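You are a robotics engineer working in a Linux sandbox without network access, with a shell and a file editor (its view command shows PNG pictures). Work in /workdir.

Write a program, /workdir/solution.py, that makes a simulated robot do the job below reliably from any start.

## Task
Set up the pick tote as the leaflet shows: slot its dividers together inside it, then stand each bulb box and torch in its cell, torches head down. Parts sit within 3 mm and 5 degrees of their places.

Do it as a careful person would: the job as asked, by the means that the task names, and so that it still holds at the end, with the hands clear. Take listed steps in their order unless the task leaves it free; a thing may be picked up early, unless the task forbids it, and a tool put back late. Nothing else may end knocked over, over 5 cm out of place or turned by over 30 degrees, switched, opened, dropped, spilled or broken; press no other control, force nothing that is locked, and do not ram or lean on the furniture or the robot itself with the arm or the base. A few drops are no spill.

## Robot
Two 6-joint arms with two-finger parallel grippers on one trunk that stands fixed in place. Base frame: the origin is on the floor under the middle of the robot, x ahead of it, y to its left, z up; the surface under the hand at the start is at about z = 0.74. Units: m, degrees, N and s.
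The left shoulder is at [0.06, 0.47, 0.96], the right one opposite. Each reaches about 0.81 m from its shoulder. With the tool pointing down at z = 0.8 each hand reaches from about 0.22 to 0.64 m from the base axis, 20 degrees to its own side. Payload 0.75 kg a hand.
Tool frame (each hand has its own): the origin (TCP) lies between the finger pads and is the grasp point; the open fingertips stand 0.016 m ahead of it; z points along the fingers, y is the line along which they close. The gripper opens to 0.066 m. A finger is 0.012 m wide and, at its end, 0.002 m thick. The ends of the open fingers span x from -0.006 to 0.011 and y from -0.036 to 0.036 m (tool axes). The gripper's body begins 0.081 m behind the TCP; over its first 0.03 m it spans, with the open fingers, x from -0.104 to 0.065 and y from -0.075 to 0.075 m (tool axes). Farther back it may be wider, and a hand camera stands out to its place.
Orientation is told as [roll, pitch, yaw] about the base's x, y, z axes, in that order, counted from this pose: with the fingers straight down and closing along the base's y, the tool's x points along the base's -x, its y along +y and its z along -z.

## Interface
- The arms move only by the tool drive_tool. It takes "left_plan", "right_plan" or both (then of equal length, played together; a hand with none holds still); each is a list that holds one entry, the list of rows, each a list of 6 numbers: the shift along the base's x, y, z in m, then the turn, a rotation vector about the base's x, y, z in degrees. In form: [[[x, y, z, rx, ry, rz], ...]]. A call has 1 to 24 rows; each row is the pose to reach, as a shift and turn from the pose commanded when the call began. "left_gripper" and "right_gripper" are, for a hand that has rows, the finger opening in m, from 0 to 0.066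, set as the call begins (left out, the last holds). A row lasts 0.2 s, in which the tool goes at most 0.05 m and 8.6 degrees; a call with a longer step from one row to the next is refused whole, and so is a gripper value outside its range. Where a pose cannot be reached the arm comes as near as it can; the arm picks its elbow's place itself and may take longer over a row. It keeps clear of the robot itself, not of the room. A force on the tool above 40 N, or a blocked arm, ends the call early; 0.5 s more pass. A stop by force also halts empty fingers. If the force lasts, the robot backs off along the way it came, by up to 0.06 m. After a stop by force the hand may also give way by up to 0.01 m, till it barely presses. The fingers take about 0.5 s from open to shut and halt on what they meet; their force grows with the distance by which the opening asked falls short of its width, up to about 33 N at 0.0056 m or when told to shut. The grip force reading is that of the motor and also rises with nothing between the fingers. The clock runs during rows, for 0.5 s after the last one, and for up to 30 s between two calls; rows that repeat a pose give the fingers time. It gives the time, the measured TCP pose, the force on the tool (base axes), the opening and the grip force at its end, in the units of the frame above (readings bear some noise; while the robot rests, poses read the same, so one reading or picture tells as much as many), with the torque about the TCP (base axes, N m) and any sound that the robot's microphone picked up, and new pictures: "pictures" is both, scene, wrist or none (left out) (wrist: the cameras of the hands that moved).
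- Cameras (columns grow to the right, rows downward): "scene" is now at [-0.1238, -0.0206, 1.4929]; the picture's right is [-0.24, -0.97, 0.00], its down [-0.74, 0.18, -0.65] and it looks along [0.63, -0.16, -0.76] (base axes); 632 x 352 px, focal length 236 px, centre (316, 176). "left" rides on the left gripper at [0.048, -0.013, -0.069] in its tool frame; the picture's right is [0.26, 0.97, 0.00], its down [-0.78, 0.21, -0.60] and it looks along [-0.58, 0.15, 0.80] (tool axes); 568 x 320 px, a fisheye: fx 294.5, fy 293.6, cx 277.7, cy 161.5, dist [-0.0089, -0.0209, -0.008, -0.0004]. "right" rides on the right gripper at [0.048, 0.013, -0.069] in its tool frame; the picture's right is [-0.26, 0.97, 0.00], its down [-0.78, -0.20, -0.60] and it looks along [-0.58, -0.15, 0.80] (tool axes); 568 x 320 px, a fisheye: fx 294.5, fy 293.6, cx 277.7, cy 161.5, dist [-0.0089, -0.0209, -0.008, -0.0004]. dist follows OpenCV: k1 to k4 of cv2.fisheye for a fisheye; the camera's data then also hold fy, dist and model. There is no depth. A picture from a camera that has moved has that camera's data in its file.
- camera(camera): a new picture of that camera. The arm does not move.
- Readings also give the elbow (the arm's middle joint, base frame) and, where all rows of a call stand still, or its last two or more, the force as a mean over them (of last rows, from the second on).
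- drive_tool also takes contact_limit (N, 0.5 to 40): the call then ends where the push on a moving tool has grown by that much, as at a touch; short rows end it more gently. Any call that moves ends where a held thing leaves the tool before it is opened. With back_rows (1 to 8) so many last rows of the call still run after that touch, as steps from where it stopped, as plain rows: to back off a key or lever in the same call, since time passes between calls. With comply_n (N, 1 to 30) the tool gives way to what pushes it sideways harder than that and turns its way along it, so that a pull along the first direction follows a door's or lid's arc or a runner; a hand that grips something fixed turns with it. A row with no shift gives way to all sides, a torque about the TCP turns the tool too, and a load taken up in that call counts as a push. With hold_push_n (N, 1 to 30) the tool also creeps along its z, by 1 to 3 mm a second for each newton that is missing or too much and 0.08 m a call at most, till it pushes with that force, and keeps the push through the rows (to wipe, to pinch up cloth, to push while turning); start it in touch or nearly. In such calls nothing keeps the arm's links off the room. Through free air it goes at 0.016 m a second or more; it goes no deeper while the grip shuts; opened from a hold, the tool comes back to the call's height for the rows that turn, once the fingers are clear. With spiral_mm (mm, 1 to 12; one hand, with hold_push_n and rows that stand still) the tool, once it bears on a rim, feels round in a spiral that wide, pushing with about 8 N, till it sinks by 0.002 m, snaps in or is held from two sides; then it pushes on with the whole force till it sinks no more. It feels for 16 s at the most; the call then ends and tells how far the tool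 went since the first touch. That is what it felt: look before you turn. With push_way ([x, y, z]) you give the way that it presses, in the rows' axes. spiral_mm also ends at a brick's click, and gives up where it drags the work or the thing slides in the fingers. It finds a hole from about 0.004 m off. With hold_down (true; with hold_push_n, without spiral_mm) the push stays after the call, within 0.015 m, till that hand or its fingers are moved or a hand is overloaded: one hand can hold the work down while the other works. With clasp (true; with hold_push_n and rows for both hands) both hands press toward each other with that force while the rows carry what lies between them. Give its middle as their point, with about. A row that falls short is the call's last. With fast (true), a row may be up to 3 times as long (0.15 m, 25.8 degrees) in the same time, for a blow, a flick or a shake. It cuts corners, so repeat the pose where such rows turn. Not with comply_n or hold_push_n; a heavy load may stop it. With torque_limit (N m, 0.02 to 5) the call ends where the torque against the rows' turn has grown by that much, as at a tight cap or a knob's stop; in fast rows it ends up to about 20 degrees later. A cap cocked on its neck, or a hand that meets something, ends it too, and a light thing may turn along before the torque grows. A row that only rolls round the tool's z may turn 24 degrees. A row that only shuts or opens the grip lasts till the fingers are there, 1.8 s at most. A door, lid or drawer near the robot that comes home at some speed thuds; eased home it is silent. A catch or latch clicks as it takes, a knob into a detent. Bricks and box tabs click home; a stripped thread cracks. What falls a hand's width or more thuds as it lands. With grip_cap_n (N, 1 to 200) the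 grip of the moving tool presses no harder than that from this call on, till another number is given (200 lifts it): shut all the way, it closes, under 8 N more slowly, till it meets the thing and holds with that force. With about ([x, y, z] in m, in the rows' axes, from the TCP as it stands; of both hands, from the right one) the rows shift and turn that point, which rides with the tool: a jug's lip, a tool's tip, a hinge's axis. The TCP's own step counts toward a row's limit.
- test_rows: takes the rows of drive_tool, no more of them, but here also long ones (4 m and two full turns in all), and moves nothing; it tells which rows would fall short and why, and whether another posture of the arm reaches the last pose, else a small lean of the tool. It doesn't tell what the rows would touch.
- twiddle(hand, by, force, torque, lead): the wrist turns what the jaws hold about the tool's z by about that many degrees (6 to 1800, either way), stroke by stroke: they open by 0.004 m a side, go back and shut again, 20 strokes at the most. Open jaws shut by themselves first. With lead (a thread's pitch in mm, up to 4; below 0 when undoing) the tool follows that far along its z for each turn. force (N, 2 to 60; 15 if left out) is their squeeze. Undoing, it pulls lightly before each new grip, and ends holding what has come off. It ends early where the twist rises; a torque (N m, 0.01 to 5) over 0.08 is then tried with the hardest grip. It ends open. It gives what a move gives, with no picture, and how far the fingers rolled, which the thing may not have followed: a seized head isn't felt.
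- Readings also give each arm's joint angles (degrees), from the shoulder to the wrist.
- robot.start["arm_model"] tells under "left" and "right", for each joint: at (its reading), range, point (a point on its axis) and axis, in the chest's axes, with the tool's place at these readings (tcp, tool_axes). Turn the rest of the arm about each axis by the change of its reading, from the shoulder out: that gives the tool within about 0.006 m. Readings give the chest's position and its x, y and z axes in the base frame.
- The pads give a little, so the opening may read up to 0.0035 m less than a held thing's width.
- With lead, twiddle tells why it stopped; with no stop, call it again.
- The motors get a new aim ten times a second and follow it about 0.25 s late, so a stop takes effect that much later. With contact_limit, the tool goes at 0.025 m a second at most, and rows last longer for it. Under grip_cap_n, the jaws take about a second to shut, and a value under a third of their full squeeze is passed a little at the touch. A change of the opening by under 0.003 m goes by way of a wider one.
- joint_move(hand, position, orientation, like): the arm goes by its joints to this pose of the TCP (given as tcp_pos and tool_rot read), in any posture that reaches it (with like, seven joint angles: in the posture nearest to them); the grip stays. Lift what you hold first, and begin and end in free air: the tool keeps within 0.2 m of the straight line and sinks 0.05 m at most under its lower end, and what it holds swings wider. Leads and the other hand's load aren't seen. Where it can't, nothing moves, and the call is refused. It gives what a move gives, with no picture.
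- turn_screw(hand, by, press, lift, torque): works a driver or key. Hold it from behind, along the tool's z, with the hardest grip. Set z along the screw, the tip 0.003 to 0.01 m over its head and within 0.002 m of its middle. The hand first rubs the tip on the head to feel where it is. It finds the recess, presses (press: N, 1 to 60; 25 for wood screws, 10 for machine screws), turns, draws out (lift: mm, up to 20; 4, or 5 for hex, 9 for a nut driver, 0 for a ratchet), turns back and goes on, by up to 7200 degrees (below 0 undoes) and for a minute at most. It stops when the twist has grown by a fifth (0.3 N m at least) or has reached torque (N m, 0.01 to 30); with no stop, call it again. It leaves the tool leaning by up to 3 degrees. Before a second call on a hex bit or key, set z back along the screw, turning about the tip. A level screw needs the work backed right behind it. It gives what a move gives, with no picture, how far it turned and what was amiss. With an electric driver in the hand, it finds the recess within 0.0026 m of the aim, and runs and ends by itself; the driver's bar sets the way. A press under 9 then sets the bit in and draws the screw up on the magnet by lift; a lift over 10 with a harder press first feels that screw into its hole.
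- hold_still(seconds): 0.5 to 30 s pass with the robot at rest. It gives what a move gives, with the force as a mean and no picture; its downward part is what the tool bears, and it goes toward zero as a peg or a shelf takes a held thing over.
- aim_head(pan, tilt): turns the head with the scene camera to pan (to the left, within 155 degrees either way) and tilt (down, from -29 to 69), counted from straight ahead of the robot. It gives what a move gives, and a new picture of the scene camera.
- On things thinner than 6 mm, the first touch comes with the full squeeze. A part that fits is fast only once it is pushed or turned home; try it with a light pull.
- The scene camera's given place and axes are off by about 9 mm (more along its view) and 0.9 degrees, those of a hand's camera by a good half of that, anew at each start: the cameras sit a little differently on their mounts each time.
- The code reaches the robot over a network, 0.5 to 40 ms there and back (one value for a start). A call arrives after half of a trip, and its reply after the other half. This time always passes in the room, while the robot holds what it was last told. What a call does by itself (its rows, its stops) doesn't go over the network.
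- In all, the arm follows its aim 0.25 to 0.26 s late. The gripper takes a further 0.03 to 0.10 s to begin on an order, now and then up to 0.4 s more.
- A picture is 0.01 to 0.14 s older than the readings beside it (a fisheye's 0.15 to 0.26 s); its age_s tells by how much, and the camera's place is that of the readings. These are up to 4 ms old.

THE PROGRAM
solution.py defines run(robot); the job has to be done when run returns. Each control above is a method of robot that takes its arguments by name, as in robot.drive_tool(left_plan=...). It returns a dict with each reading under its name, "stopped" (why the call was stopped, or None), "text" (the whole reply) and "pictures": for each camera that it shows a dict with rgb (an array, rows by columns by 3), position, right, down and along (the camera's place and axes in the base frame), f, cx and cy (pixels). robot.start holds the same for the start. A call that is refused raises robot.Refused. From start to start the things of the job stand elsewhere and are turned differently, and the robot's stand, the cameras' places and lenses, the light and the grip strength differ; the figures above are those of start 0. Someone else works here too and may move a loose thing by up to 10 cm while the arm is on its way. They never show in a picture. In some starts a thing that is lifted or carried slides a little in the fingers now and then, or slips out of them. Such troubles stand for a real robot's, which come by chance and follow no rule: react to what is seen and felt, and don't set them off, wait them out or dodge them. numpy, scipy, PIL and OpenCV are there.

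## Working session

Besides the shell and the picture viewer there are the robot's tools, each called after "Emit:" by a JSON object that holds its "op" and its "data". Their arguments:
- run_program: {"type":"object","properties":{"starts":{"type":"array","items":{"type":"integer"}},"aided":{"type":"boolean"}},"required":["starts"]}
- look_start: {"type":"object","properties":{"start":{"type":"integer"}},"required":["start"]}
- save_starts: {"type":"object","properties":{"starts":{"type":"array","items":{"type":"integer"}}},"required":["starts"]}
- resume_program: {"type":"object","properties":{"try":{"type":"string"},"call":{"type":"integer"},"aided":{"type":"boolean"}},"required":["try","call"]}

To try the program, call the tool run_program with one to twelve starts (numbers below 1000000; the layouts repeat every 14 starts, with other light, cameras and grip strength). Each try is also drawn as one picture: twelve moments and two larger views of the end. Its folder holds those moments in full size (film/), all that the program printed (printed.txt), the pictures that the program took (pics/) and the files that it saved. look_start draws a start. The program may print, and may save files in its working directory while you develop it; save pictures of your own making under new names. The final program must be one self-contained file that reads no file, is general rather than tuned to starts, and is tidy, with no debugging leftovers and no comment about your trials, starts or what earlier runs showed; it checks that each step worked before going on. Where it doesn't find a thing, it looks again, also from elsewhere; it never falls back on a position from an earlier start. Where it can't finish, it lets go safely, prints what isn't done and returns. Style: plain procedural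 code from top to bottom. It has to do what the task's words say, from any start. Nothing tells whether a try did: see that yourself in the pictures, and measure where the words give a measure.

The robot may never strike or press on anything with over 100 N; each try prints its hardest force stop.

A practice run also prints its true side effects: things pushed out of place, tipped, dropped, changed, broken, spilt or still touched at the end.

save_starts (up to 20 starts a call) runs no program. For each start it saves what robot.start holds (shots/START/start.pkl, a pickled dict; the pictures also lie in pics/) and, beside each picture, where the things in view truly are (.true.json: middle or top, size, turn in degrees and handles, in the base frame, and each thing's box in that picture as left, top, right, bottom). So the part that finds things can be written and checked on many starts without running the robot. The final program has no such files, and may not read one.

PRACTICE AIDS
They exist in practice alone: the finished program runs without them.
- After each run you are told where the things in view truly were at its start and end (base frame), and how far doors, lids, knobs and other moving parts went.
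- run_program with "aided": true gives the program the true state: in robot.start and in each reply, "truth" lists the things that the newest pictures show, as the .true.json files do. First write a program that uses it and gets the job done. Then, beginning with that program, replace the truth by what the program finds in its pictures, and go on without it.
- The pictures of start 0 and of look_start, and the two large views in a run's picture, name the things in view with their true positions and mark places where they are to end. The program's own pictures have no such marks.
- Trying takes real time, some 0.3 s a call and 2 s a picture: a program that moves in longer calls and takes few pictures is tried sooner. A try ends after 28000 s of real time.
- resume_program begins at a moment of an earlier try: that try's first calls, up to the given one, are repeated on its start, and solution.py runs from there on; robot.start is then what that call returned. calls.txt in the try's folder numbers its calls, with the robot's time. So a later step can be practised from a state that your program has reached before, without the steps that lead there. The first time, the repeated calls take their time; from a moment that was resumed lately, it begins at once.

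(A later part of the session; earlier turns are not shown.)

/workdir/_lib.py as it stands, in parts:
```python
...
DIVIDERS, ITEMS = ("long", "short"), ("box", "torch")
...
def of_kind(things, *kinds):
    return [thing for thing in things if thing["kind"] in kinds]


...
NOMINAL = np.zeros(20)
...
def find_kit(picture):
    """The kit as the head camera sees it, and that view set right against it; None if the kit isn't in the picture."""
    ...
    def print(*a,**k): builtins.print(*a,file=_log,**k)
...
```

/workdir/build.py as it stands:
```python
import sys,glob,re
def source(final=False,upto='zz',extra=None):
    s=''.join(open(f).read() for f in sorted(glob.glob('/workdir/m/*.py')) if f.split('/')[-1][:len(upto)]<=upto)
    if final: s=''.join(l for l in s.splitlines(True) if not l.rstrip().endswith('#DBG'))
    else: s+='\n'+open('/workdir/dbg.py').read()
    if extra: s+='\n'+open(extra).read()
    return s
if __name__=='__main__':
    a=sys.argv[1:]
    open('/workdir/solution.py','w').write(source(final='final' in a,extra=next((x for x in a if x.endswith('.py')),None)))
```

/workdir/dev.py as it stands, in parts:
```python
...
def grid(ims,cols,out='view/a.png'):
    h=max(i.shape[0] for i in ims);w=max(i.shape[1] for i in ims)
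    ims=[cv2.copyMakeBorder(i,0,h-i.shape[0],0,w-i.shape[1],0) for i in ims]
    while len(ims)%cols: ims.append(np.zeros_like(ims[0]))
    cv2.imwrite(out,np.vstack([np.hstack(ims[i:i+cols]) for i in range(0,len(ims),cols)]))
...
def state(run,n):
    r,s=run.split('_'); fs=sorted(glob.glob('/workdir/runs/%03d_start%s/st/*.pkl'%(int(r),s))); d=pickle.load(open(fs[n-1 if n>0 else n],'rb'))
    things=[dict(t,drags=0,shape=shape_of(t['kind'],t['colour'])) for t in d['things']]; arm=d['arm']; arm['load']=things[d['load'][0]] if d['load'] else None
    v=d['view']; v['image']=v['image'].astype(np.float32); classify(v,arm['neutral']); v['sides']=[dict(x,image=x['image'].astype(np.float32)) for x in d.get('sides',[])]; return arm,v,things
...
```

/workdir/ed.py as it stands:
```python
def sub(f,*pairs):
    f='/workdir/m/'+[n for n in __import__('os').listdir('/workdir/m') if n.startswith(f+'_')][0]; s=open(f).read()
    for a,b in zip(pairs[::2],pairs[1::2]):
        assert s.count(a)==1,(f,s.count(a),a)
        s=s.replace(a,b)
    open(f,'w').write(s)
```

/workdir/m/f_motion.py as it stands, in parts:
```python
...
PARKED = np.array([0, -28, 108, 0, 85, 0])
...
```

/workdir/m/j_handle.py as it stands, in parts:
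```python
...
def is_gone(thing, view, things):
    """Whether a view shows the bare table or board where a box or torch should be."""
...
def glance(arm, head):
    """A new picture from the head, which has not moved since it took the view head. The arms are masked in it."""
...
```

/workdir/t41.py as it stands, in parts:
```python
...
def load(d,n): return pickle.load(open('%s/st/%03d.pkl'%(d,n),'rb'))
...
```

```bash
cd /workdir && cat > t44.py <<'EOF'
from dev import *
from PIL import Image
ims=[]
for n,pic in ((87,446),(90,462),(99,503)):
    arm,view,things=state('18_35',n)
    meta=json.load(open(f'runs/018_start35/pics/{pic}_scene.json')); meta['rgb']=np.array(Image.open(f'runs/018_start35/pics/{pic}_scene.png').convert('RGB'))
    class R:
        def camera(s,camera): return dict(pictures=dict(scene=meta))
    arm['robot']=R(); arm['other']=dict(arm,hand='left',joints=PARKED*1.,calibration=NOMINAL)
    m0=json.load(open('runs/018_start35/pics/005_scene.json')); m0['rgb']=np.array(Image.open('runs/018_start35/pics/005_scene.png').convert('RGB'))
    head=find_kit(m0)[1]
    v=glance(arm,head)
    print([(t['colour'],is_gone(t,v,things)) for t in of_kind(things,*ITEMS)])
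    im=v['image'].copy(); im[v['clear']==0]=im[v['clear']==0]*1.0+[60,0,0]; ims.append(np.clip(im*1.4,0,255).astype(np.uint8)[...,::-1])
grid(ims,2)
EOF
OMP_NUM_THREADS=1 python3 t44.py | tail -3
```

```text
[('blue', np.False_), ('blue', np.False_), ('orange', np.False_), ('red', np.False_), ('green', np.False_), ('green', np.False_), ('red', np.False_), ('purple', np.False_)]
kit [ 0.4  -0.12  0.75] 0.13331020117031933 0.6887165432855269
[('blue', np.False_), ('blue', np.False_), ('orange', np.False_), ('red', np.False_), ('green', np.False_), ('red', np.False_), ('purple', np.False_), ('green', np.False_)]
```

View /workdir/view/a.png

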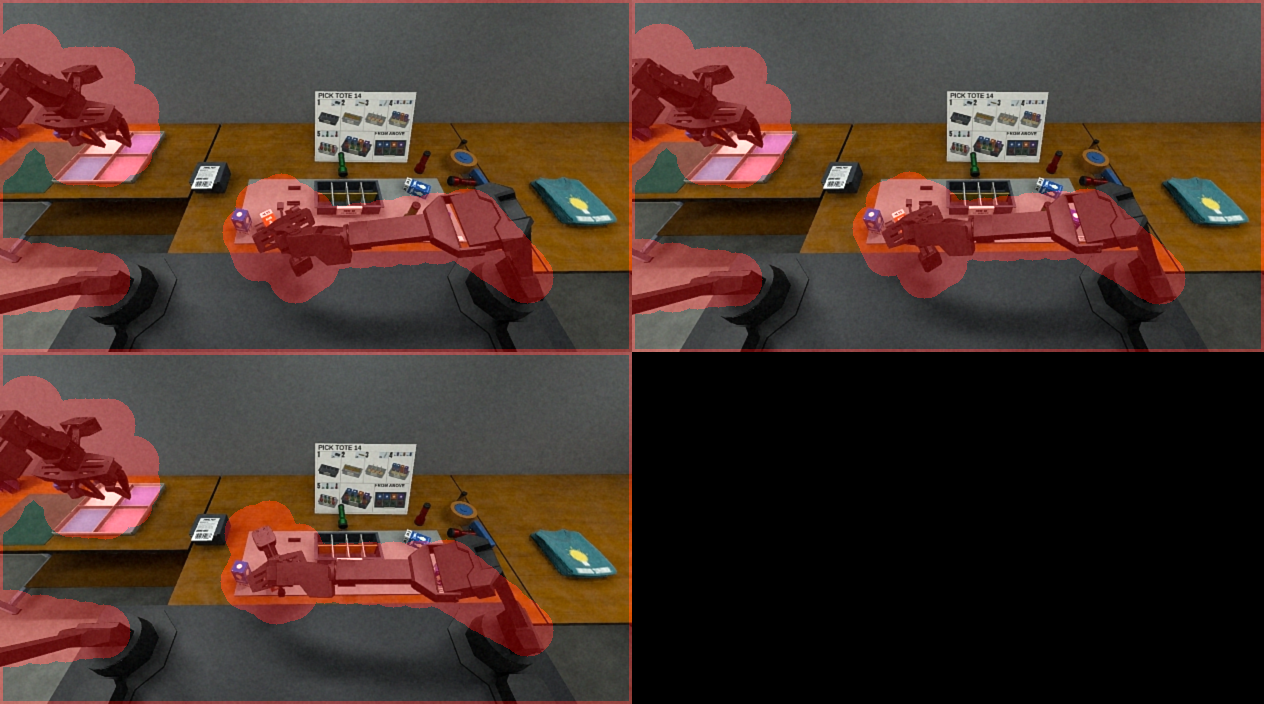

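```bash
cd /workdir && python3 - <<'EOF'
from ed import sub
sub('j','int(0.06 * view["focal"][0] / depth)','int(0.08 * view["focal"][0] / depth)')
EOF
cat m/i_plan.py; cat t10.py
```

```text
# ---------------------------------------------------------------- planning grips

def grip_poses(alongs, heights, angles, short_by=0.0):
    """Tool poses in a thing's frame. The fingers close along its x and are tilted about that line."""
    y, z, angle = np.array(list(itertools.product(alongs, heights, angles)), float).T
    return shift(0, y, z) @ spin("x", angle) @ spin("z", 90) @ TOOL_DOWN @ shift(*(-PAD - short_by * UP))


FROM_ABOVE = range(-72, 73, 12)
SIDEWAYS = [side * angle for side in (-1, 1) for angle in (78, 90, 102, 114, 126, 138, 150)]
GRIPS = dict(box=np.vstack([grip_poses([0], (0.083, 0.072, 0.06), FROM_ABOVE), grip_poses([0], (0.07, 0.047), SIDEWAYS),
                            grip_poses([0], (0.083, 0.047, 0.018), SIDEWAYS + [-54, -42, -30, 30, 42, 54], 0.009)]),
             torch=np.vstack([grip_poses([0], (0.092, 0.08, 0.066), FROM_ABOVE), grip_poses([0], (0.085, 0.07, 0.054), SIDEWAYS),
                              grip_poses([0], (0.054,), SIDEWAYS + [-66, -54, -42, 42, 54, 66], 0.004)]),
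             long=grip_poses((-0.018, 0.018), [0.041], range(-48, 49, 8)),
             short=grip_poses((-0.03, -0.022, 0.022, 0.03), [0.041], range(-48, 49, 8)))
TURNS = dict(box=np.arange(0, 360, 90), torch=np.arange(0, 360, 15), long=np.array([0, 180]), short=np.array([0, 180]))
FINGER_PLAY = (0.02, 0.013, 0.007)
BACK_OFF = 0.06
REGRIP_COST, HOPELESS = 1.8, 20


def tool_costs(arm, room, thickness, tools, lift=BACK_OFF):
    """How awkward each tool pose is for gripping or letting go; infinite where it is out of reach or blocked."""
    stages = np.stack([tools, tools @ shift(z=-BACK_OFF), shift(z=lift) @ tools])
    joints = joints_for(arm["hand"], stages, arm["calibration"])
    spare, swing = joint_room(joints).min(0), np.abs(joints - joints[0]).max((0, 2))
    narrow, wide = finger_points(thickness + FINGER_PLAY[2]), finger_points(thickness + FINGER_PLAY[0])
    costs, some = np.full(len(tools), np.inf), np.nonzero((spare > 0) & (swing < 50))[0]
    some = some[~(touches(room, tools[some], narrow, 1) | touches(room, tools[some], HAND_TIPS, 3) | arm_touches(room, arm, joints[0, some]))]
    joints, tools = joints[:, some], tools[some]
    way = (tools @ shift(z=-np.linspace(0, BACK_OFF, 4))[:, None]).astype(np.float32)
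    body = carried(way, HAND_POINTS.astype(np.float32))
    close, closer, too_close = ((depth_under(room, body, margin) > 0).any((0, 2)) for margin in (15, 7, 3))
    costs[some] = (np.where(too_close | touches(room, way[1:], narrow[::2], 1).any(0), np.inf, 0) + 1.0 * closer + 0.3 * close
                   + 1.0 * touches(room, tools, narrow, 3) + 0.3 * touches(room, tools, wide, 4)
                   + 0.4 * ((180 - lean(tools)) / 45) ** 2 + 2 * tools[:, 2, 1] ** 2
                   + ramp(spare[some], 16, 0) ** 2 + ramp(swing[some], 20, 50) + 0.8 * ramp(joints[..., 2].min(0), 60, 24) ** 2)
    return costs


def blind_cost(kind, grips):
    """A box that the hand's camera sees only from one end could tilt in the fingers unnoticed."""
    eye = carried(grips, camera_mount("right", NOMINAL)[None, :3, 3] * [1, 0, 1])[:, 0]
    return 0.5 * ramp(length(eye[:, :2]), 0.044, 0.03) * (kind == "box")


def grip_costs(arm, room, kind, poses, grips, slant=0.78, skew=0):
    """For each pose of a thing and each grip, the cost with the best of the thing's equal turns, and that turn."""
    turns = spin("z", TURNS[kind] + skew)
    turned = poses[:, None] @ turns
    upward = turned[..., 2, :3]
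    downward = np.argwhere((upward @ grips[:, :3, 2].T < -0.17) & (np.abs(upward @ grips[:, :3, 1].T) < slant))
    axes = carried(poses, np.outer((0, 0.5, 1), HEIGHT[kind] * UP))
    lifts = np.clip(depth_under(room, axes, 45).max(1) - 0.045 + 0.008, BACK_OFF, 0.12)
    costs = np.full(turned.shape[:2] + (len(grips),), np.inf)
    for batch in range(0, len(downward), 500):
        node, turn, grip = downward[batch:batch + 500].T
        costs[node, turn, grip] = tool_costs(arm, room, THICKNESS[kind] + abs(skew) / 3000, turned[node, turn] @ grips[grip], lifts[node])
    return costs.min(1) + blind_cost(kind, grips) + abs(skew) / 9, turns[costs.argmin(1)]


def resting_spots(thing, things, room):
    """Free, level places where a thing can be put down between two grips."""
    board = of_kind(things, "board")
    if thing["kind"] in DIVIDERS:
        stands = [board[0]["pose"] @ shift(x, y) for kind, x, y in STANDS if "long" == kind or thing["kind"] == kind]
        return np.reshape([pose for pose in stands if not inside(things, carried(pose, 0.035 * UP[None]), -0.01)[0]], (-1, 4, 4))
    ground, centres = height_map(board), np.mgrid[max(board[0]["pose"][0, 3] - 0.16, 0.27):0.66:0.02, -0.56:0.57:0.02].reshape(2, -1).T
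    centres = centres[np.argsort(length((centres - board[0]["pose"][:2, 3] * [0.8, 0]) * [1, 0.6]))]
    postures = [(0, 0, roll) for roll in ((0, 22, 45, 68) if thing["kind"] == "box" else (0,))]
    postures += [(turn, 90 if thing["kind"] == "box" else 94, turn + 90) for turn in range(0, 360, 30)]
    spots = []
    for posture in postures:
        poses = lying_poses(thing, ground, np.array([(x, y, 0, *posture) for x, y in centres]))
        footprint = carried(poses, np.vstack([thing["shape"]["corners"] * [1.35, 1.35, 1.05], thing["shape"]["points"][::6]])) * [1, 1, 0]
        free = depth_under(room, footprint, 18).max(1) - 0.018 - depth_under(ground, footprint, 0).min(1) < 0.002
        for _ in range(22):
            if free.any():
                spots.append(poses[free.argmax()])
                free &= length(centres - centres[free.argmax()]) > 0.075
    return np.reshape(spots, (-1, 4, 4))


def stopovers(arms, things, thing):
    """Resting spots for this kind of thing, and the cost of each for each arm and grip."""
    room = height_map(things)
    spots = resting_spots(thing, things, room)
    table = np.stack([grip_costs(arm, room, thing["kind"], spots, GRIPS[thing["kind"]], 0.1)[0] for arm in arms], 1)
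    return spots, table + 0.3 * (lean(spots) > 45)[:, None, None]


def plan_moves(arms, things, thing, spots, table, aside=False):
    """A plan for each place that is open to the thing: the poses on the way with the cost left from each, and the first grip.

    The last resort is to put it back. With aside, the plans only lead to a resting spot.
    """
    kind, room = thing["kind"], height_map(without(things, thing))
    skews = (0, -11, 11, -22, 22) if kind == "box" else (0,)
    picks = [[grip_costs(arm, room, kind, thing["pose"][None], GRIPS[kind], skew=skew) for arm in arms] for skew in skews]
    pick_costs = np.array([[costs[0] for costs, _ in row] for row in picks]) + thing["grudge"]
    plans = []
    for goal in goal_poses(things, thing):
        direct = onward = 1.5 * np.array([grip_costs(arm, room, kind, goal[None], GRIPS[kind])[0][0] for arm in arms])
        for _ in range(3):
            values = np.minimum(REGRIP_COST + (table + onward).min((1, 2)), 30)
            detour = (table + values[:, None, None]).min(0, initial=np.inf)
            onward = np.minimum(direct, detour)
        total = pick_costs + (detour if aside else onward)
        skew, hand, grip = np.unravel_index(total.argmin(), total.shape)
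        plans.append(dict(thing=thing, cost=total.min(), arm=arms[hand], grip=picks[skew][hand][1][0, grip] @ GRIPS[kind][grip],
                          choice=(hand, grip), way=None, poses=np.vstack([goal[None], spots, thing["pose"][None]]),
                          values=np.r_[np.inf if aside else 0, values, 40]))
    return plans


def plan_put(arm, things, plan):
    """The pose on the way in which the held thing is best put down, and whether that is its place; None if there is none."""
    thing, poses = arm["load"], plan["poses"]
    costs, turns = grip_costs(arm, height_map(without(things, thing)), thing["kind"], poses, inverse(arm["in_hand"])[None])
    total = costs[:, 0] * np.where(plan["values"] == 0, 1.5, 1) + 0.3 * (lean(poses) > 45) + plan["values"]
    best = total.argmin()
    return (poses[best] @ turns[best, 0], best == 0, best) if np.isfinite(total[best]) else None


def goal_poses(things, thing):
    """The places in the tote where this thing belongs and that aren't taken by another."""
    floor = of_kind(things, "tote")[0]["pose"] @ shift(z=FLOOR_Z - BOARD_Z)
    places = dict(long=[floor], short=[floor @ shift(y=y) @ spin("z", 90) for y in (PITCH, 0, -PITCH)])
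    for kind, x, colours in ROWS:
        places[kind] = [floor @ shift(x, (1.5 - k) * PITCH) for k, colour in enumerate(colours) if colour == thing["colour"]]
    taken = [other["pose"][:3, 3] for other in of_kind(without(things, thing), thing["kind"]) if other["placed"]]
    return [goal for goal in places[thing["kind"]] if all(length(goal[:3, 3] - point) > 0.02 for point in taken)]


def plan_clearing(arms, things, plan, ways):
    """A plan that sets aside a neighbour which is in the way of another plan; None if there is none."""
    thing = plan["thing"]
    for other in of_kind(without(things, thing), *ITEMS):
        if not other["placed"] and length(middle(other) - middle(thing)) < 0.2:
            rest = without(things, other)
            freed = min(p["cost"] for p in plan_moves(arms, rest, thing, *ways))
            if freed < min(plan["cost"] - 1.8, HOPELESS) or plan["cost"] > HOPELESS and plan_drag(arms, rest, thing, ways):
                clearing = plan_moves(arms, things, other, *stopovers(arms, things, other), aside=True)[0]
                if clearing["cost"] < HOPELESS:
                    return clearing
    return None


def loose_grips(thing):
    """Tool poses with which the open fingers pass a lying thing, be it askew or leaning, and the cost of each."""
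    along, short_by, tilt, skew, roll, turn = np.array(list(itertools.product(
        (0.021, 0.034, 0.047, 0.06, 0.074), (0.003, 0.009), range(-60, 61, 6), range(-30, 31, 10), range(-30, 31, 10), (90, -90)))).T
    turned = thing["pose"] @ spin("z", TURNS[thing["kind"]])
    tools = (turned[turned[:, 2, 1].argmax()] @ shift(z=along) @ spin("z", roll) @ spin("y", skew) @ spin("x", tilt - 90)
             @ spin("z", turn) @ TOOL_DOWN @ shift(-PAD[0], 0, -PAD[2] - short_by))
    passes = ~touches(height_map([thing]), tools, finger_points(WIDE_OPEN), 2)
    return tools[passes], (np.hypot(skew, roll) / 12 + 100 * short_by)[passes]


def plan_drag(arms, things, thing, ways):
    """A plan that pinches a lying thing anyhow and draws it toward where it can be gripped properly; None if there is none."""
    if lean(thing["pose"]) < 60 or thing["drags"] >= 5:
        return None
    others = without(things, thing)
    room, points = height_map(others), carried(thing["pose"], thing["shape"]["points"])
    allowed = np.maximum(depth_under(room, points, 4), 0.004) + 0.003
    plans, (tools, slack) = [], loose_grips(thing)
    for arm in arms:
        costs = slack + tool_costs(arm, room, WIDE_OPEN - FINGER_PLAY[2], tools)
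        some = np.argsort(costs)[:30]
        for reach, turn in itertools.product((0.05, 0.1, 0.15, 0.2), range(0, 360, 15)):
            way, outward = spin("z", turn)[:3, 0] * reach, middle(thing) - SHOULDER[arm["hand"]]
            gain = length(outward) - length(outward + way)
            if gain < 0.025 or (depth_under(room, points + np.linspace(0, way, 20)[:, None], 4) > allowed).any():
                continue
            total = costs[some] + tool_costs(arm, room, WIDE_OPEN - FINGER_PLAY[2], shift(*way) @ tools[some])
            if np.isfinite(total).any():
                onward = min(p["cost"] for p in plan_moves(arms, others, dict(thing, pose=shift(*way) @ thing["pose"]), *ways))
                plans.append(dict(thing=thing, arm=arm, grip=inverse(thing["pose"]) @ tools[some[total.argmin()]], way=way,
                                  cost=total.min() + min(onward, 10) + 12 * (reach - gain)))
    return min(plans, key=lambda plan: plan["cost"], default=None)


def next_move(arms, things, waiting):
    """Shares out the places among alike things at the least cost, and returns the plan for the most awkward thing, or None."""
    options, ways = [], stopovers(arms, things, waiting[0])
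    for colour in sorted({thing["colour"] for thing in waiting}):
        plans = [plan_moves(arms, things, thing, *ways) for thing in waiting if thing["colour"] == colour]
        shares = itertools.permutations(range(len(plans[0])), len(plans))
        share = min(shares, key=lambda share: sum(min(row[k]["cost"], 50) for row, k in zip(plans, share)))
        options += [row[k] for row, k in zip(plans, share)]
    for plan in sorted(options, key=lambda plan: -plan["cost"]):
        first = plan["cost"] > HOPELESS and plan_drag(arms, things, plan["thing"], ways)
        first = first or plan["cost"] > 3 and plan_clearing(arms, things, plan, ways)
        if first or plan["cost"] < HOPELESS:
            return first or plan
    return None
from dev import *
for s in map(int,sys.argv[1:]):
    K=found_things(s); log=pickle.load(open(f'runs/011_start{s}/log.pkl','rb')); arms=[log[h] for h in HANDS]; t=time.time(); out=[]
    for kind in ('long','short','box','torch'):
        for _ in range(12):
            w=[k for k in of_kind(K,kind) if not k['placed']]
            if not w: break
            p=next_move(arms,K,w)
            if p is None: out.append('!!%s stuck'%[x['colour'] for x in w]); break
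            if p['way'] is not None:
                th=p['thing']; out.append('DRAG %s %s %s %.1f tilt %d'%(th['colour'],p['arm']['hand'],p['way'],p['cost'],180-lean(th['pose']@p['grip']))); th['pose']=shift(*p['way'])@th['pose']; th['drags']+=1; continue
            th=p['thing']; sk=abs((th['pose']@p['grip'])[2,1]); a=dict(p['arm'],load=th,in_hand=inverse(p['grip'])); P,fin,_=plan_put(a,K,p)
            (p['cost']>1.5 or not fin) and out.append('%s%s%s %.1f %d>%d%s'%('~' if sk>0.15 else '',th['colour'][:2],a['hand'][0].upper(),p['cost'],180-lean(th['pose']@p['grip']),180-lean(P@p['grip']),'' if fin else '(%s)'%('lie' if lean(P)>45 else 'st')))
            th['pose']=P; th['placed']=fin
    print(s,'%.0fs'%(time.time()-t),' | '.join(out),flush=True)
```

```bash
cd /workdir && export OMP_NUM_THREADS=1 && (timeout 550 python3 t10.py 14 15 16 17 18 > /tmp/p1.txt 2>&1 & timeout 550 python3 t10.py 20 21 22 23 24 25 > /tmp/p2.txt 2>&1; wait); cut -c1-150 /tmp/p1.txt | head -30; grep -c . /tmp/p1.txt /tmp/p2.txt; grep -i -n "stuck\|none\|error" /tmp/p1.txt /tmp/p2.txt | cut -c1-200 | head -20
```

```text
14 45s whL 1.9 16>16(st) | whR 1.5 32>32 | orL 1.9 0>0(st)
15 52s orL 1.6 54>54 | grR 3.8 25>7(lie)
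16 40s blR 2.7 34>54(st)
17 53s whL 1.8 0>0(st) | puR 4.7 19>11(lie) | orL 1.7 54>54 | puR 2.7 41>48(st) | grR 4.1 31>32(lie) | ~reR 1.7 32>59
18 45s whL 1.8 0>0(st) | orL 4.4 23>24(lie)
/tmp/p1.txt:5
/tmp/p2.txt:6
```

```bash
cd /workdir && cut -c1-260 /tmp/p2.txt; python3 build.py && python3 -c "import ast;ast.parse(open('solution.py').read())" && wc -l solution.py
```

```text
20 74s whR 2.0 32>32 | DRAG blue left [0.   0.15 0.  ] 12.5 tilt 38 | blL 4.8 36>36(lie) | orL 1.9 11>11(st) | blR 1.7 36>54 | reR 3.8 20>20(lie)
21 55s whL 2.0 16>16(st) | blR 3.7 12>11(lie) | orL 3.6 0>0(lie) | grR 3.8 26>7(lie) | reR 2.1 21>72
22 39s whL 1.8 0>0(st) | orL 1.6 54>54 | reR 3.8 20>19(lie)
23 49s whR 1.6 32>32 | puR 4.0 12>11(lie) | blR 3.7 24>24(lie) | orR 1.8 54>54
24 47s ~grR 3.9 20>20(lie)
25 37s orL 6.0 34>10(lie) | puR 2.3 31>71
2132 solution.py
```

Emit:
{"op": "run_program", "data": {"starts": [44,45,47,48,50,51,52,54,55,42,43,53], "aided": true}}

```text
start 44: the program ran to its end; ended at 999 s after 571 calls; force stops 0; side effects: none; picture: runs/019_start44/film.png
truly, at the start (base frame, m): long divider middle [0.343, 0.02, 0.774], turned -90.0 degrees; short divider middle [0.383, 0.225, 0.774], turned -90.0 degrees; short divider middle [0.458, 0.225, 0.774], turned -90.0 degrees; short divider middle [0.533, 0.225, 0.774], turned -90.0 degrees; candle bulb box middle [0.464, -0.467, 0.761], turned 98.0 degrees; candle bulb box middle [0.466, 0.491, 0.761], turned -50.0 degrees; oven bulb box middle [0.324, 0.314, 0.796], turned 2.0 degrees; fridge bulb box middle [0.453, -0.284, 0.796], turned 155.0 degrees; red pocket torch middle [0.303, -0.279, 0.805], turned 180.0 degrees; green pocket torch middle [0.383, -0.292, 0.805], turned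 -21.0 degrees; green pocket torch middle [0.617, -0.266, 0.796], turned 102.0 degrees; red pocket torch middle [0.626, -0.123, 0.796], turned 93.0 degrees; pick tote middle [0.465, 0.02, 0.777], turned -90.0 degrees; tote kit board middle [0.443, 0.02, 0.751], turned -90.0 degrees; shipping label middle [0.543, 0.565, 0.815], turned -90.0 degrees
truly, at the end (base frame, m): long divider middle [0.468, 0.02, 0.778], turned -90.0 degrees; short divider middle [0.468, 0.077, 0.778], turned 0.0 degrees; short divider middle [0.468, 0.02, 0.778], turned 0.0 degrees; short divider middle [0.468, -0.037, 0.778], turned 0.0 degrees; candle bulb box middle [0.498, 0.105, 0.8], turned 90.0 degrees; candle bulb box middle [0.496, 0.049, 0.8], turned 0.0 degrees; oven bulb box middle [0.496, -0.008, 0.8], turned 0.0 degrees; fridge bulb box middle [0.497, -0.066, 0.8], turned 90.0 degrees; red pocket torch middle [0.439, -0.067, 0.809], turned -79.0 degrees; green pocket torch middle [0.44, -0.008, 0.809], turned 24.0 degrees; green pocket torch middle [0.44, 0.047, 0.809], turned 72.0 degrees; red pocket torch middle [0.44, 0.106, 0.809], turned 111.0 degrees; shipping label middle [0.543, 0.565, 0.815], turned -90.0 degrees

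start 45: the program ran to its end; ended at 1105 s after 649 calls; force stops 0; side effects: none; picture: runs/019_start45/film.png
truly, at the start (base frame, m): long divider middle [0.343, -0.03, 0.774], turned -90.0 degrees; short divider middle [0.383, 0.175, 0.774], turned -90.0 degrees; short divider middle [0.458, 0.175, 0.774], turned -90.0 degrees; short divider middle [0.533, 0.175, 0.774], turned -90.0 degrees; candle bulb box middle [0.49, -0.247, 0.796], turned -95.0 degrees; candle bulb box middle [0.63, 0.101, 0.787], turned 147.0 degrees; oven bulb box middle [0.507, 0.331, 0.796], turned 50.0 degrees; fridge bulb box middle [0.635, -0.13, 0.767], turned 85.0 degrees; red pocket torch middle [0.38, -0.304, 0.805], turned -121.0 degrees; green pocket torch middle [0.697, -0.33, 0.757], turned 83.0 degrees; green pocket torch middle [0.404, -0.396, 0.805], turned -59.0 degrees; red pocket torch middle [0.476, -0.524, 0.757], turned -178.0 degrees; pick tote middle [0.465, -0.03, 0.777], turned -90.0 degrees; tote kit board middle [0.443, -0.03, 0.751], turned -90.0 degrees
truly, at the end (base frame, m): long divider middle [0.468, -0.03, 0.778], turned -90.0 degrees; short divider middle [0.468, -0.03, 0.778], turned 0.0 degrees; short divider middle [0.468, 0.027, 0.778], turned 0.0 degrees; short divider middle [0.468, -0.087, 0.778], turned 180.0 degrees; candle bulb box middle [0.495, 0.0, 0.8], turned -89.0 degrees; candle bulb box middle [0.496, 0.055, 0.8], turned 90.0 degrees; oven bulb box middle [0.495, -0.059, 0.8], turned -90.0 degrees; fridge bulb box middle [0.497, -0.116, 0.8], turned -180.0 degrees; red pocket torch middle [0.44, -0.116, 0.809], turned -5.0 degrees; green pocket torch middle [0.44, -0.001, 0.809], turned 136.0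 degrees; green pocket torch middle [0.44, -0.059, 0.809], turned -80.0 degrees; red pocket torch middle [0.44, 0.055, 0.809], turned -78.0 degrees; shipping label middle [0.543, 0.515, 0.815], turned -90.0 degrees; label feeder middle [0.569, 0.515, 0.777], turned -90.0 degrees

start 47: the program ran to its end; ended at 971 s after 565 calls; force stops 0; side effects: none; picture: runs/019_start47/film.png
truly, at the start (base frame, m): long divider middle [0.293, -0.13, 0.774], turned -90.0 degrees; short divider middle [0.333, 0.075, 0.774], turned -90.0 degrees; short divider middle [0.408, 0.075, 0.774], turned -90.0 degrees; short divider middle [0.483, 0.075, 0.774], turned -90.0 degrees; candle bulb box middle [0.456, -0.308, 0.796], turned -179.0 degrees; candle bulb box middle [0.432, 0.195, 0.796], turned 35.0 degrees; oven bulb box middle [0.587, 0.198, 0.787], turned 105.0 degrees; fridge bulb box middle [0.358, -0.602, 0.761], turned -116.0 degrees; red pocket torch middle [0.298, -0.382, 0.805], turned -48.0 degrees; green pocket torch middle [0.536, -0.188, 0.805], turned 81.0 degrees; green pocket torch middle [0.4, -0.473, 0.805], turned -171.0 degrees; red pocket torch middle [0.282, -0.634, 0.758], turned -179.0 degrees; pick tote middle [0.415, -0.13, 0.777], turned -90.0 degrees; tote kit board middle [0.393, -0.13, 0.751], turned -90.0 degrees; shipping label middle [0.493, 0.415, 0.815], turned -90.0 degrees; tote leaflet middle [0.723, -0.177, 0.873], turned -104.0 degrees
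truly, at the end (base frame, m): long divider middle [0.418, -0.13, 0.778], turned -90.0 degrees; short divider middle [0.418, -0.073, 0.778], turned 180.0 degrees; short divider middle [0.418, -0.13, 0.778], turned 180.0 degrees; short divider middle [0.418, -0.187, 0.778], turned -180.0 degrees; candle bulb box middle [0.446, -0.101, 0.8], turned 90.0 degrees; candle bulb box middle [0.446, -0.045, 0.8], turned 89.0 degrees; oven bulb box middle [0.446, -0.159, 0.8], turned -180.0 degrees; fridge bulb box middle [0.446, -0.217, 0.8], turned 180.0 degrees; red pocket torch middle [0.39, -0.215, 0.809], turned 44.0 degrees; green pocket torch middle [0.391, -0.102, 0.809], turned -166.0 degrees; green pocket torch middle [0.39, -0.159, 0.809], turned 127.0 degrees; red pocket torch middle [0.39, -0.045, 0.809], turned -154.0 degrees; shipping label middle [0.493, 0.415, 0.815], turned -90.0 degrees; label feeder middle [0.519, 0.415, 0.777], turned -90.0 degrees

start 48: the program ran to its end; ended at 2696 s after 1473 calls; force stops 0; side effects: tote box1 on the floor; picture: runs/019_start48/film.png
truly, at the start (base frame, m): long divider middle [0.343, -0.18, 0.774], turned -90.0 degrees; short divider middle [0.383, 0.025, 0.774], turned -90.0 degrees; short divider middle [0.458, 0.025, 0.774], turned -90.0 degrees; short divider middle [0.533, 0.025, 0.774], turned -90.0 degrees; candle bulb box middle [0.311, -0.358, 0.796], turned 59.0 degrees; candle bulb box middle [0.648, 0.054, 0.761], turned 117.0 degrees; oven bulb box middle [0.39, 0.176, 0.796], turned -67.0 degrees; fridge bulb box middle [0.43, -0.631, 0.787], turned -27.0 degrees; red pocket torch middle [0.51, -0.555, 0.805], turned -112.0 degrees; green pocket torch middle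 [0.575, -0.262, 0.805], turned -11.0 degrees; green pocket torch middle [0.531, -0.465, 0.805], turned 136.0 degrees; red pocket torch middle [0.692, -0.522, 0.757], turned 80.0 degrees; pick tote middle [0.465, -0.18, 0.777], turned -90.0 degrees; tote kit board middle [0.443, -0.18, 0.751], turned -90.0 degrees; shipping label middle [0.543, 0.365, 0.815], turned -90.0 degrees; label feeder middle [0.569, 0.365, 0.777], turned -90.0 degrees
truly, at the end (base frame, m): long divider middle [0.467, -0.181, 0.778], turned -90.0 degrees; short divider middle [0.467, -0.124, 0.778], turned -180.0 degrees; short divider middle [0.467, -0.181, 0.778], turned -180.0 degrees; short divider middle [0.468, -0.238, 0.778], turned -180.0 degrees; candle bulb box middle [0.496, -0.153, 0.8], turned 91.0 degrees; candle bulb box middle [0.504, 0.591, 0.021], turned 99.0 degrees; oven bulb box middle [0.497, -0.211, 0.8], turned 1.0 degrees; fridge bulb box middle [0.497, -0.267, 0.8], turned -90.0 degrees; red pocket torch middle [0.44, -0.268, 0.809], turned -92.0 degrees; green pocket torch middle [0.439, -0.21, 0.809], turned -10.0 degrees; green pocket torch middle [0.439, -0.152, 0.809], turned 152.0 degrees; red pocket torch middle [0.438, -0.094, 0.809], turned 139.0 degrees; shipping label middle [0.543, 0.365, 0.815], turned -90.0 degrees

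start 50: the program ran to its end; ended at 1099 s after 644 calls; force stops 0; side effects: none; picture: runs/019_start50/film.png
truly, at the start (base frame, m): long divider middle [0.343, -0.03, 0.774], turned -90.0 degrees; short divider middle [0.383, 0.175, 0.774], turned -90.0 degrees; short divider middle [0.458, 0.175, 0.774], turned -90.0 degrees; short divider middle [0.533, 0.175, 0.774], turned -90.0 degrees; candle bulb box middle [0.337, -0.36, 0.796], turned -5.0 degrees; candle bulb box middle [0.618, 0.333, 0.792], turned 32.0 degrees; oven bulb box middle [0.522, 0.339, 0.796], turned -167.0 degrees; fridge bulb box middle [0.432, -0.197, 0.796], turned 17.0 degrees; red pocket torch middle [0.579, -0.11, 0.805], turned -56.0 degrees; green pocket torch middle [0.617, -0.206, 0.796], turned -36.0 degrees; green pocket torch middle [0.528, -0.215, 0.805], turned 14.0 degrees; red pocket torch middle [0.689, -0.395, 0.757], turned 96.0 degrees; folded teal t-shirt middle [0.47, -0.902, 0.771], turned -89.0 degrees; folded teal t-shirt middle [0.473, -0.898, 0.75], turned -91.0 degrees; blue tape gun middle [0.632, -0.566, 0.769], turned 2.0 degrees; pick tote middle [0.465, -0.03, 0.777], turned -90.0 degrees
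truly, at the end (base frame, m): long divider middle [0.468, -0.028, 0.778], turned -90.0 degrees; short divider middle [0.467, 0.029, 0.778], turned 0.0 degrees; short divider middle [0.468, -0.028, 0.778], turned 0.0 degrees; short divider middle [0.468, -0.085, 0.778], turned -180.0 degrees; candle bulb box middle [0.498, 0.0, 0.8], turned 1.0 degrees; candle bulb box middle [0.496, 0.058, 0.8], turned -90.0 degrees; oven bulb box middle [0.497, -0.057, 0.8], turned -179.0 degrees; fridge bulb box middle [0.497, -0.114, 0.8], turned -180.0 degrees; red pocket torch middle [0.44, -0.115, 0.809], turned -140.0 degrees; green pocket torch middle [0.438, 0.0, 0.809], turned -6.0 degrees; green pocket torch middle [0.438, -0.058, 0.809], turned -37.0 degrees; red pocket torch middle [0.439, 0.058, 0.809], turned 60.0 degrees; shipping label middle [0.543, 0.515, 0.815], turned -90.0 degrees; label feeder middle [0.569, 0.515, 0.777], turned -90.0 degrees

start 51: the program ran to its end; ended at 1288 s after 755 calls; force stops 0; side effects: none; picture: runs/019_start51/film.png
truly, at the start (base frame, m): long divider middle [0.293, -0.13, 0.774], turned -90.0 degrees; short divider middle [0.333, 0.075, 0.774], turned -90.0 degrees; short divider middle [0.408, 0.075, 0.774], turned -90.0 degrees; short divider middle [0.483, 0.075, 0.774], turned -90.0 degrees; candle bulb box middle [0.6, -0.556, 0.761], turned 145.0 degrees; candle bulb box middle [0.29, 0.142, 0.796], turned -74.0 degrees; oven bulb box middle [0.384, 0.187, 0.796], turned 178.0 degrees; fridge bulb box middle [0.626, -0.444, 0.761], turned -15.0 degrees; red pocket torch middle [0.401, -0.357, 0.805], turned 91.0 degrees; green pocket torch middle [0.566, -0.193, 0.796], turned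 39.0 degrees; green pocket torch middle [0.277, -0.474, 0.805], turned -130.0 degrees; red pocket torch middle [0.576, -0.352, 0.796], turned -66.0 degrees; pick tote middle [0.415, -0.13, 0.777], turned -90.0 degrees; tote kit board middle [0.393, -0.13, 0.751], turned -90.0 degrees; shipping label middle [0.493, 0.415, 0.815], turned -90.0 degrees; tote leaflet middle [0.739, -0.196, 0.873], turned -96.0 degrees
truly, at the end (base frame, m): long divider middle [0.419, -0.128, 0.778], turned -90.0 degrees; short divider middle [0.419, -0.071, 0.778], turned 180.0 degrees; short divider middle [0.419, -0.128, 0.778], turned 180.0 degrees; short divider middle [0.419, -0.186, 0.778], turned 0.0 degrees; candle bulb box middle [0.449, -0.1, 0.8], turned 180.0 degrees; candle bulb box middle [0.447, -0.044, 0.8], turned 0.0 degrees; oven bulb box middle [0.447, -0.157, 0.8], turned -90.0 degrees; fridge bulb box middle [0.448, -0.215, 0.8], turned -180.0 degrees; red pocket torch middle [0.389, -0.214, 0.809], turned -172.0 degrees; green pocket torch middle [0.39, -0.159, 0.809], turned 166.0 degrees; green pocket torch middle [0.391, -0.099, 0.809], turned 177.0 degrees; red pocket torch middle [0.391, -0.043, 0.809], turned 113.0 degrees; shipping label middle [0.493, 0.415, 0.815], turned -90.0 degrees; label feeder middle [0.519, 0.415, 0.777], turned -90.0 degrees

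start 52: the program ran to its end; ended at 1130 s after 643 calls; force stops 0; side effects: none; picture: runs/019_start52/film.png
truly, at the start (base frame, m): long divider middle [0.343, 0.02, 0.774], turned -90.0 degrees; short divider middle [0.383, 0.225, 0.774], turned -90.0 degrees; short divider middle [0.458, 0.225, 0.774], turned -90.0 degrees; short divider middle [0.533, 0.225, 0.774], turned -90.0 degrees; candle bulb box middle [0.575, 0.096, 0.796], turned 60.0 degrees; candle bulb box middle [0.308, 0.182, 0.796], turned -4.0 degrees; oven bulb box middle [0.324, 0.31, 0.796], turned 150.0 degrees; fridge bulb box middle [0.422, -0.149, 0.796], turned 177.0 degrees; red pocket torch middle [0.353, -0.239, 0.805], turned -30.0 degrees; green pocket torch middle [0.626, -0.079, 0.796], turned -88.0 degrees; green pocket torch middle [0.69, -0.347, 0.757], turned 85.0 degrees; red pocket torch middle [0.497, -0.169, 0.805], turned 8.0 degrees; pick tote middle [0.465, 0.02, 0.777], turned -90.0 degrees; tote kit board middle [0.443, 0.02, 0.751], turned -90.0 degrees; shipping label middle [0.543, 0.565, 0.815], turned -90.0 degrees; label feeder middle [0.569, 0.565, 0.777], turned -90.0 degrees
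truly, at the end (base frame, m): long divider middle [0.468, 0.02, 0.778], turned -90.0 degrees; short divider middle [0.468, 0.078, 0.778], turned 0.0 degrees; short divider middle [0.469, 0.021, 0.778], turned 0.0 degrees; short divider middle [0.469, -0.036, 0.778], turned 0.0 degrees; candle bulb box middle [0.497, 0.049, 0.8], turned 0.0 degrees; candle bulb box middle [0.497, 0.106, 0.8], turned 90.0 degrees; oven bulb box middle [0.497, -0.007, 0.8], turned -180.0 degrees; fridge bulb box middle [0.497, -0.066, 0.8], turned 180.0 degrees; red pocket torch middle [0.439, -0.064, 0.809], turned 56.0 degrees; green pocket torch middle [0.44, 0.049, 0.809], turned -132.0 degrees; green pocket torch middle [0.439, -0.007, 0.809], turned 82.0 degrees; red pocket torch middle [0.44, 0.105, 0.809], turned 77.0 degrees; shipping label middle [0.543, 0.565, 0.815], turned -90.0 degrees

start 54: the program ran to its end; ended at 1290 s after 786 calls; force stops 0; side effects: none; picture: runs/019_start54/film.png
truly, at the start (base frame, m): long divider middle [0.393, 0.07, 0.774], turned -90.0 degrees; short divider middle [0.433, 0.275, 0.774], turned -90.0 degrees; short divider middle [0.508, 0.275, 0.774], turned -90.0 degrees; short divider middle [0.583, 0.275, 0.774], turned -90.0 degrees; candle bulb box middle [0.633, -0.087, 0.796], turned 99.0 degrees; candle bulb box middle [0.583, 0.372, 0.796], turned -1.0 degrees; oven bulb box middle [0.67, 0.17, 0.787], turned 3.0 degrees; fridge bulb box middle [0.674, 0.032, 0.791], turned -59.0 degrees; red pocket torch middle [0.5, -0.236, 0.805], turned 108.0 degrees; green pocket torch middle [0.371, -0.101, 0.805], turned 103.0 degrees; green pocket torch middle [0.619, -0.196, 0.805], turned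 -101.0 degrees; red pocket torch middle [0.431, -0.437, 0.757], turned 171.0 degrees; pick tote middle [0.515, 0.07, 0.777], turned -90.0 degrees; tote kit board middle [0.493, 0.07, 0.751], turned -90.0 degrees
truly, at the end (base frame, m): long divider middle [0.517, 0.07, 0.778], turned -90.0 degrees; short divider middle [0.517, 0.013, 0.778], turned 0.0 degrees; short divider middle [0.517, 0.127, 0.778], turned 0.0 degrees; short divider middle [0.517, 0.07, 0.778], turned 0.0 degrees; candle bulb box middle [0.546, 0.155, 0.8], turned 89.0 degrees; candle bulb box middle [0.546, 0.099, 0.8], turned -1.0 degrees; oven bulb box middle [0.545, 0.041, 0.8], turned -90.0 degrees; fridge bulb box middle [0.544, -0.016, 0.8], turned -90.0 degrees; red pocket torch middle [0.491, 0.156, 0.809], turned 2.0 degrees; green pocket torch middle [0.49, 0.098, 0.809], turned 129.0 degrees; green pocket torch middle [0.488, 0.043, 0.809], turned -94.0 degrees; red pocket torch middle [0.489, -0.016, 0.809], turned 67.0 degrees; shipping label middle [0.593, 0.615, 0.815], turned -90.0 degrees

start 55: the program ran to its end; ended at 1108 s after 661 calls; force stops 0; side effects: none; picture: runs/019_start55/film.png
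truly, at the start (base frame, m): long divider middle [0.343, -0.08, 0.774], turned -90.0 degrees; short divider middle [0.383, 0.125, 0.774], turned -90.0 degrees; short divider middle [0.458, 0.125, 0.774], turned -90.0 degrees; short divider middle [0.533, 0.125, 0.774], turned -90.0 degrees; candle bulb box middle [0.394, -0.364, 0.796], turned -170.0 degrees; candle bulb box middle [0.317, 0.175, 0.796], turned -45.0 degrees; oven bulb box middle [0.661, 0.159, 0.761], turned 59.0 degrees; fridge bulb box middle [0.352, -0.458, 0.796], turned -59.0 degrees; red pocket torch middle [0.576, -0.082, 0.805], turned -94.0 degrees; green pocket torch middle [0.628, -0.208, 0.796], turned 8.0 degrees; green pocket torch middle [0.31, -0.392, 0.805], turned -84.0 degrees; red pocket torch middle [0.612, -0.356, 0.796], turned 96.0 degrees; pick tote middle [0.465, -0.08, 0.777], turned -90.0 degrees; tote kit board middle [0.443, -0.08, 0.751], turned -90.0 degrees; shipping label middle [0.543, 0.465, 0.815], turned -90.0 degrees; tote leaflet middle [0.781, -0.147, 0.873], turned -90.0 degrees
truly, at the end (base frame, m): long divider middle [0.468, -0.081, 0.778], turned 90.0 degrees; short divider middle [0.468, -0.137, 0.778], turned -180.0 degrees; short divider middle [0.468, -0.024, 0.778], turned 0.0 degrees; short divider middle [0.468, -0.081, 0.778], turned 0.0 degrees; candle bulb box middle [0.496, -0.053, 0.8], turned -180.0 degrees; candle bulb box middle [0.495, 0.006, 0.8], turned 0.0 degrees; oven bulb box middle [0.496, -0.108, 0.8], turned 90.0 degrees; fridge bulb box middle [0.496, -0.166, 0.8], turned 1.0 degrees; red pocket torch middle [0.44, 0.005, 0.809], turned -82.0 degrees; green pocket torch middle [0.441, -0.051, 0.809], turned 12.0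 degrees; green pocket torch middle [0.44, -0.11, 0.809], turned -178.0 degrees; red pocket torch middle [0.44, -0.166, 0.809], turned 0.0 degrees; shipping label middle [0.543, 0.465, 0.815], turned -90.0 degrees; label feeder middle [0.569, 0.465, 0.777], turned -90.0 degrees

start 42: the program ran to its end; ended at 1166 s after 693 calls; force stops 0; side effects: none; picture: runs/019_start42/film.png
truly, at the start (base frame, m): long divider middle [0.343, -0.08, 0.774], turned -90.0 degrees; short divider middle [0.383, 0.125, 0.774], turned -90.0 degrees; short divider middle [0.458, 0.125, 0.774], turned -90.0 degrees; short divider middle [0.533, 0.125, 0.774], turned -90.0 degrees; candle bulb box middle [0.379, -0.261, 0.796], turned 159.0 degrees; candle bulb box middle [0.32, 0.166, 0.796], turned -107.0 degrees; oven bulb box middle [0.385, 0.263, 0.796], turned -165.0 degrees; fridge bulb box middle [0.618, -0.317, 0.792], turned -123.0 degrees; red pocket torch middle [0.491, -0.394, 0.805], turned 166.0 degrees; green pocket torch middle [0.455, -0.326, 0.805], turned -179.0 degrees; green pocket torch middle [0.397, -0.579, 0.757], turned 155.0 degrees; red pocket torch middle [0.569, -0.191, 0.805], turned -176.0 degrees; pick tote middle [0.466, -0.08, 0.777], turned -90.0 degrees; tote kit board middle [0.443, -0.08, 0.751], turned -90.0 degrees; shipping label middle [0.543, 0.465, 0.815], turned -90.0 degrees
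truly, at the end (base frame, m): long divider middle [0.467, -0.08, 0.778], turned -90.0 degrees; short divider middle [0.468, -0.08, 0.778], turned 180.0 degrees; short divider middle [0.467, -0.137, 0.778], turned 180.0 degrees; short divider middle [0.467, -0.023, 0.778], turned 0.0 degrees; candle bulb box middle [0.495, -0.052, 0.8], turned 180.0 degrees; candle bulb box middle [0.498, 0.005, 0.8], turned -91.0 degrees; oven bulb box middle [0.496, -0.11, 0.8], turned 90.0 degrees; fridge bulb box middle [0.495, -0.164, 0.8], turned -90.0 degrees; red pocket torch middle [0.439, -0.166, 0.809], turned 124.0 degrees; green pocket torch middle [0.439, -0.108, 0.809], turned 81.0 degrees; green pocket torch middle [0.44, -0.05, 0.809], turned -30.0 degrees; red pocket torch middle [0.438, 0.006, 0.809], turned 173.0 degrees; shipping label middle [0.543, 0.465, 0.815], turned -90.0 degrees; label feeder middle [0.569, 0.465, 0.777], turned -90.0 degrees

start 43: the program ran to its end; ended at 987 s after 558 calls; force stops 0; side effects: none; picture: runs/019_start43/film.png
truly, at the start (base frame, m): long divider middle [0.293, -0.08, 0.774], turned -90.0 degrees; short divider middle [0.333, 0.125, 0.774], turned -90.0 degrees; short divider middle [0.408, 0.125, 0.774], turned -90.0 degrees; short divider middle [0.483, 0.125, 0.774], turned -90.0 degrees; candle bulb box middle [0.375, -0.336, 0.796], turned 129.0 degrees; candle bulb box middle [0.323, 0.26, 0.796], turned 6.0 degrees; oven bulb box middle [0.483, 0.302, 0.796], turned 69.0 degrees; fridge bulb box middle [0.42, -0.424, 0.796], turned -48.0 degrees; red pocket torch middle [0.345, -0.451, 0.805], turned 38.0 degrees; green pocket torch middle [0.497, -0.312, 0.805], turned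 -85.0 degrees; green pocket torch middle [0.608, -0.13, 0.772], turned -101.0 degrees; red pocket torch middle [0.523, -0.463, 0.805], turned -147.0 degrees; pick tote middle [0.415, -0.08, 0.777], turned -90.0 degrees; tote kit board middle [0.393, -0.08, 0.751], turned -90.0 degrees; shipping label middle [0.493, 0.465, 0.815], turned -90.0 degrees; tote leaflet middle [0.74, -0.093, 0.873], turned -82.0 degrees
truly, at the end (base frame, m): long divider middle [0.419, -0.081, 0.778], turned -90.0 degrees; short divider middle [0.419, -0.081, 0.778], turned 180.0 degrees; short divider middle [0.419, -0.137, 0.778], turned -180.0 degrees; short divider middle [0.419, -0.024, 0.778], turned 0.0 degrees; candle bulb box middle [0.447, -0.054, 0.8], turned 91.0 degrees; candle bulb box middle [0.447, 0.005, 0.8], turned 0.0 degrees; oven bulb box middle [0.447, -0.109, 0.8], turned -90.0 degrees; fridge bulb box middle [0.449, -0.166, 0.8], turned 0.0 degrees; red pocket torch middle [0.39, -0.166, 0.809], turned -1.0 degrees; green pocket torch middle [0.39, -0.109, 0.809], turned -143.0 degrees; green pocket torch middle [0.39, -0.051, 0.809], turned -155.0 degrees; red pocket torch middle [0.392, 0.006, 0.809], turned 109.0 degrees; shipping label middle [0.493, 0.465, 0.815], turned -90.0 degrees; label feeder middle [0.519, 0.465, 0.777], turned -90.0 degrees

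start 53: the program ran to its end; ended at 1055 s after 608 calls; force stops 0; side effects: none; picture: runs/019_start53/film.png
truly, at the start (base frame, m): long divider middle [0.293, -0.03, 0.774], turned -90.0 degrees; short divider middle [0.333, 0.175, 0.774], turned -90.0 degrees; short divider middle [0.408, 0.175, 0.774], turned -90.0 degrees; short divider middle [0.483, 0.175, 0.774], turned -90.0 degrees; candle bulb box middle [0.423, -0.388, 0.796], turned -94.0 degrees; candle bulb box middle [0.531, 0.133, 0.796], turned -50.0 degrees; oven bulb box middle [0.586, 0.049, 0.784], turned -1.0 degrees; fridge bulb box middle [0.593, -0.085, 0.79], turned -68.0 degrees; red pocket torch middle [0.413, -0.247, 0.805], turned 165.0 degrees; green pocket torch middle [0.489, -0.407, 0.805], turned 160.0 degrees; green pocket torch middle [0.58, -0.211, 0.796], turned 20.0 degrees; red pocket torch middle [0.298, -0.406, 0.805], turned -66.0 degrees; pick tote middle [0.415, -0.03, 0.777], turned -90.0 degrees; tote kit board middle [0.393, -0.03, 0.751], turned -90.0 degrees; tote leaflet middle [0.708, 0.101, 0.873], turned -92.0 degrees
truly, at the end (base frame, m): long divider middle [0.419, -0.028, 0.778], turned 90.0 degrees; short divider middle [0.419, -0.084, 0.778], turned -180.0 degrees; short divider middle [0.419, 0.029, 0.778], turned 0.0 degrees; short divider middle [0.419, -0.028, 0.778], turned 0.0 degrees; candle bulb box middle [0.448, 0.001, 0.8], turned -90.0 degrees; candle bulb box middle [0.446, 0.058, 0.8], turned -88.0 degrees; oven bulb box middle [0.447, -0.056, 0.8], turned -90.0 degrees; fridge bulb box middle [0.448, -0.114, 0.8], turned -90.0 degrees; red pocket torch middle [0.39, 0.058, 0.809], turned 123.0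 degrees; green pocket torch middle [0.39, -0.056, 0.809], turned -48.0 degrees; green pocket torch middle [0.389, 0.002, 0.809], turned -7.0 degrees; red pocket torch middle [0.391, -0.112, 0.809], turned 29.0 degrees; shipping label middle [0.493, 0.515, 0.815], turned -90.0 degrees; label feeder middle [0.519, 0.515, 0.777], turned -90.0 degrees
```

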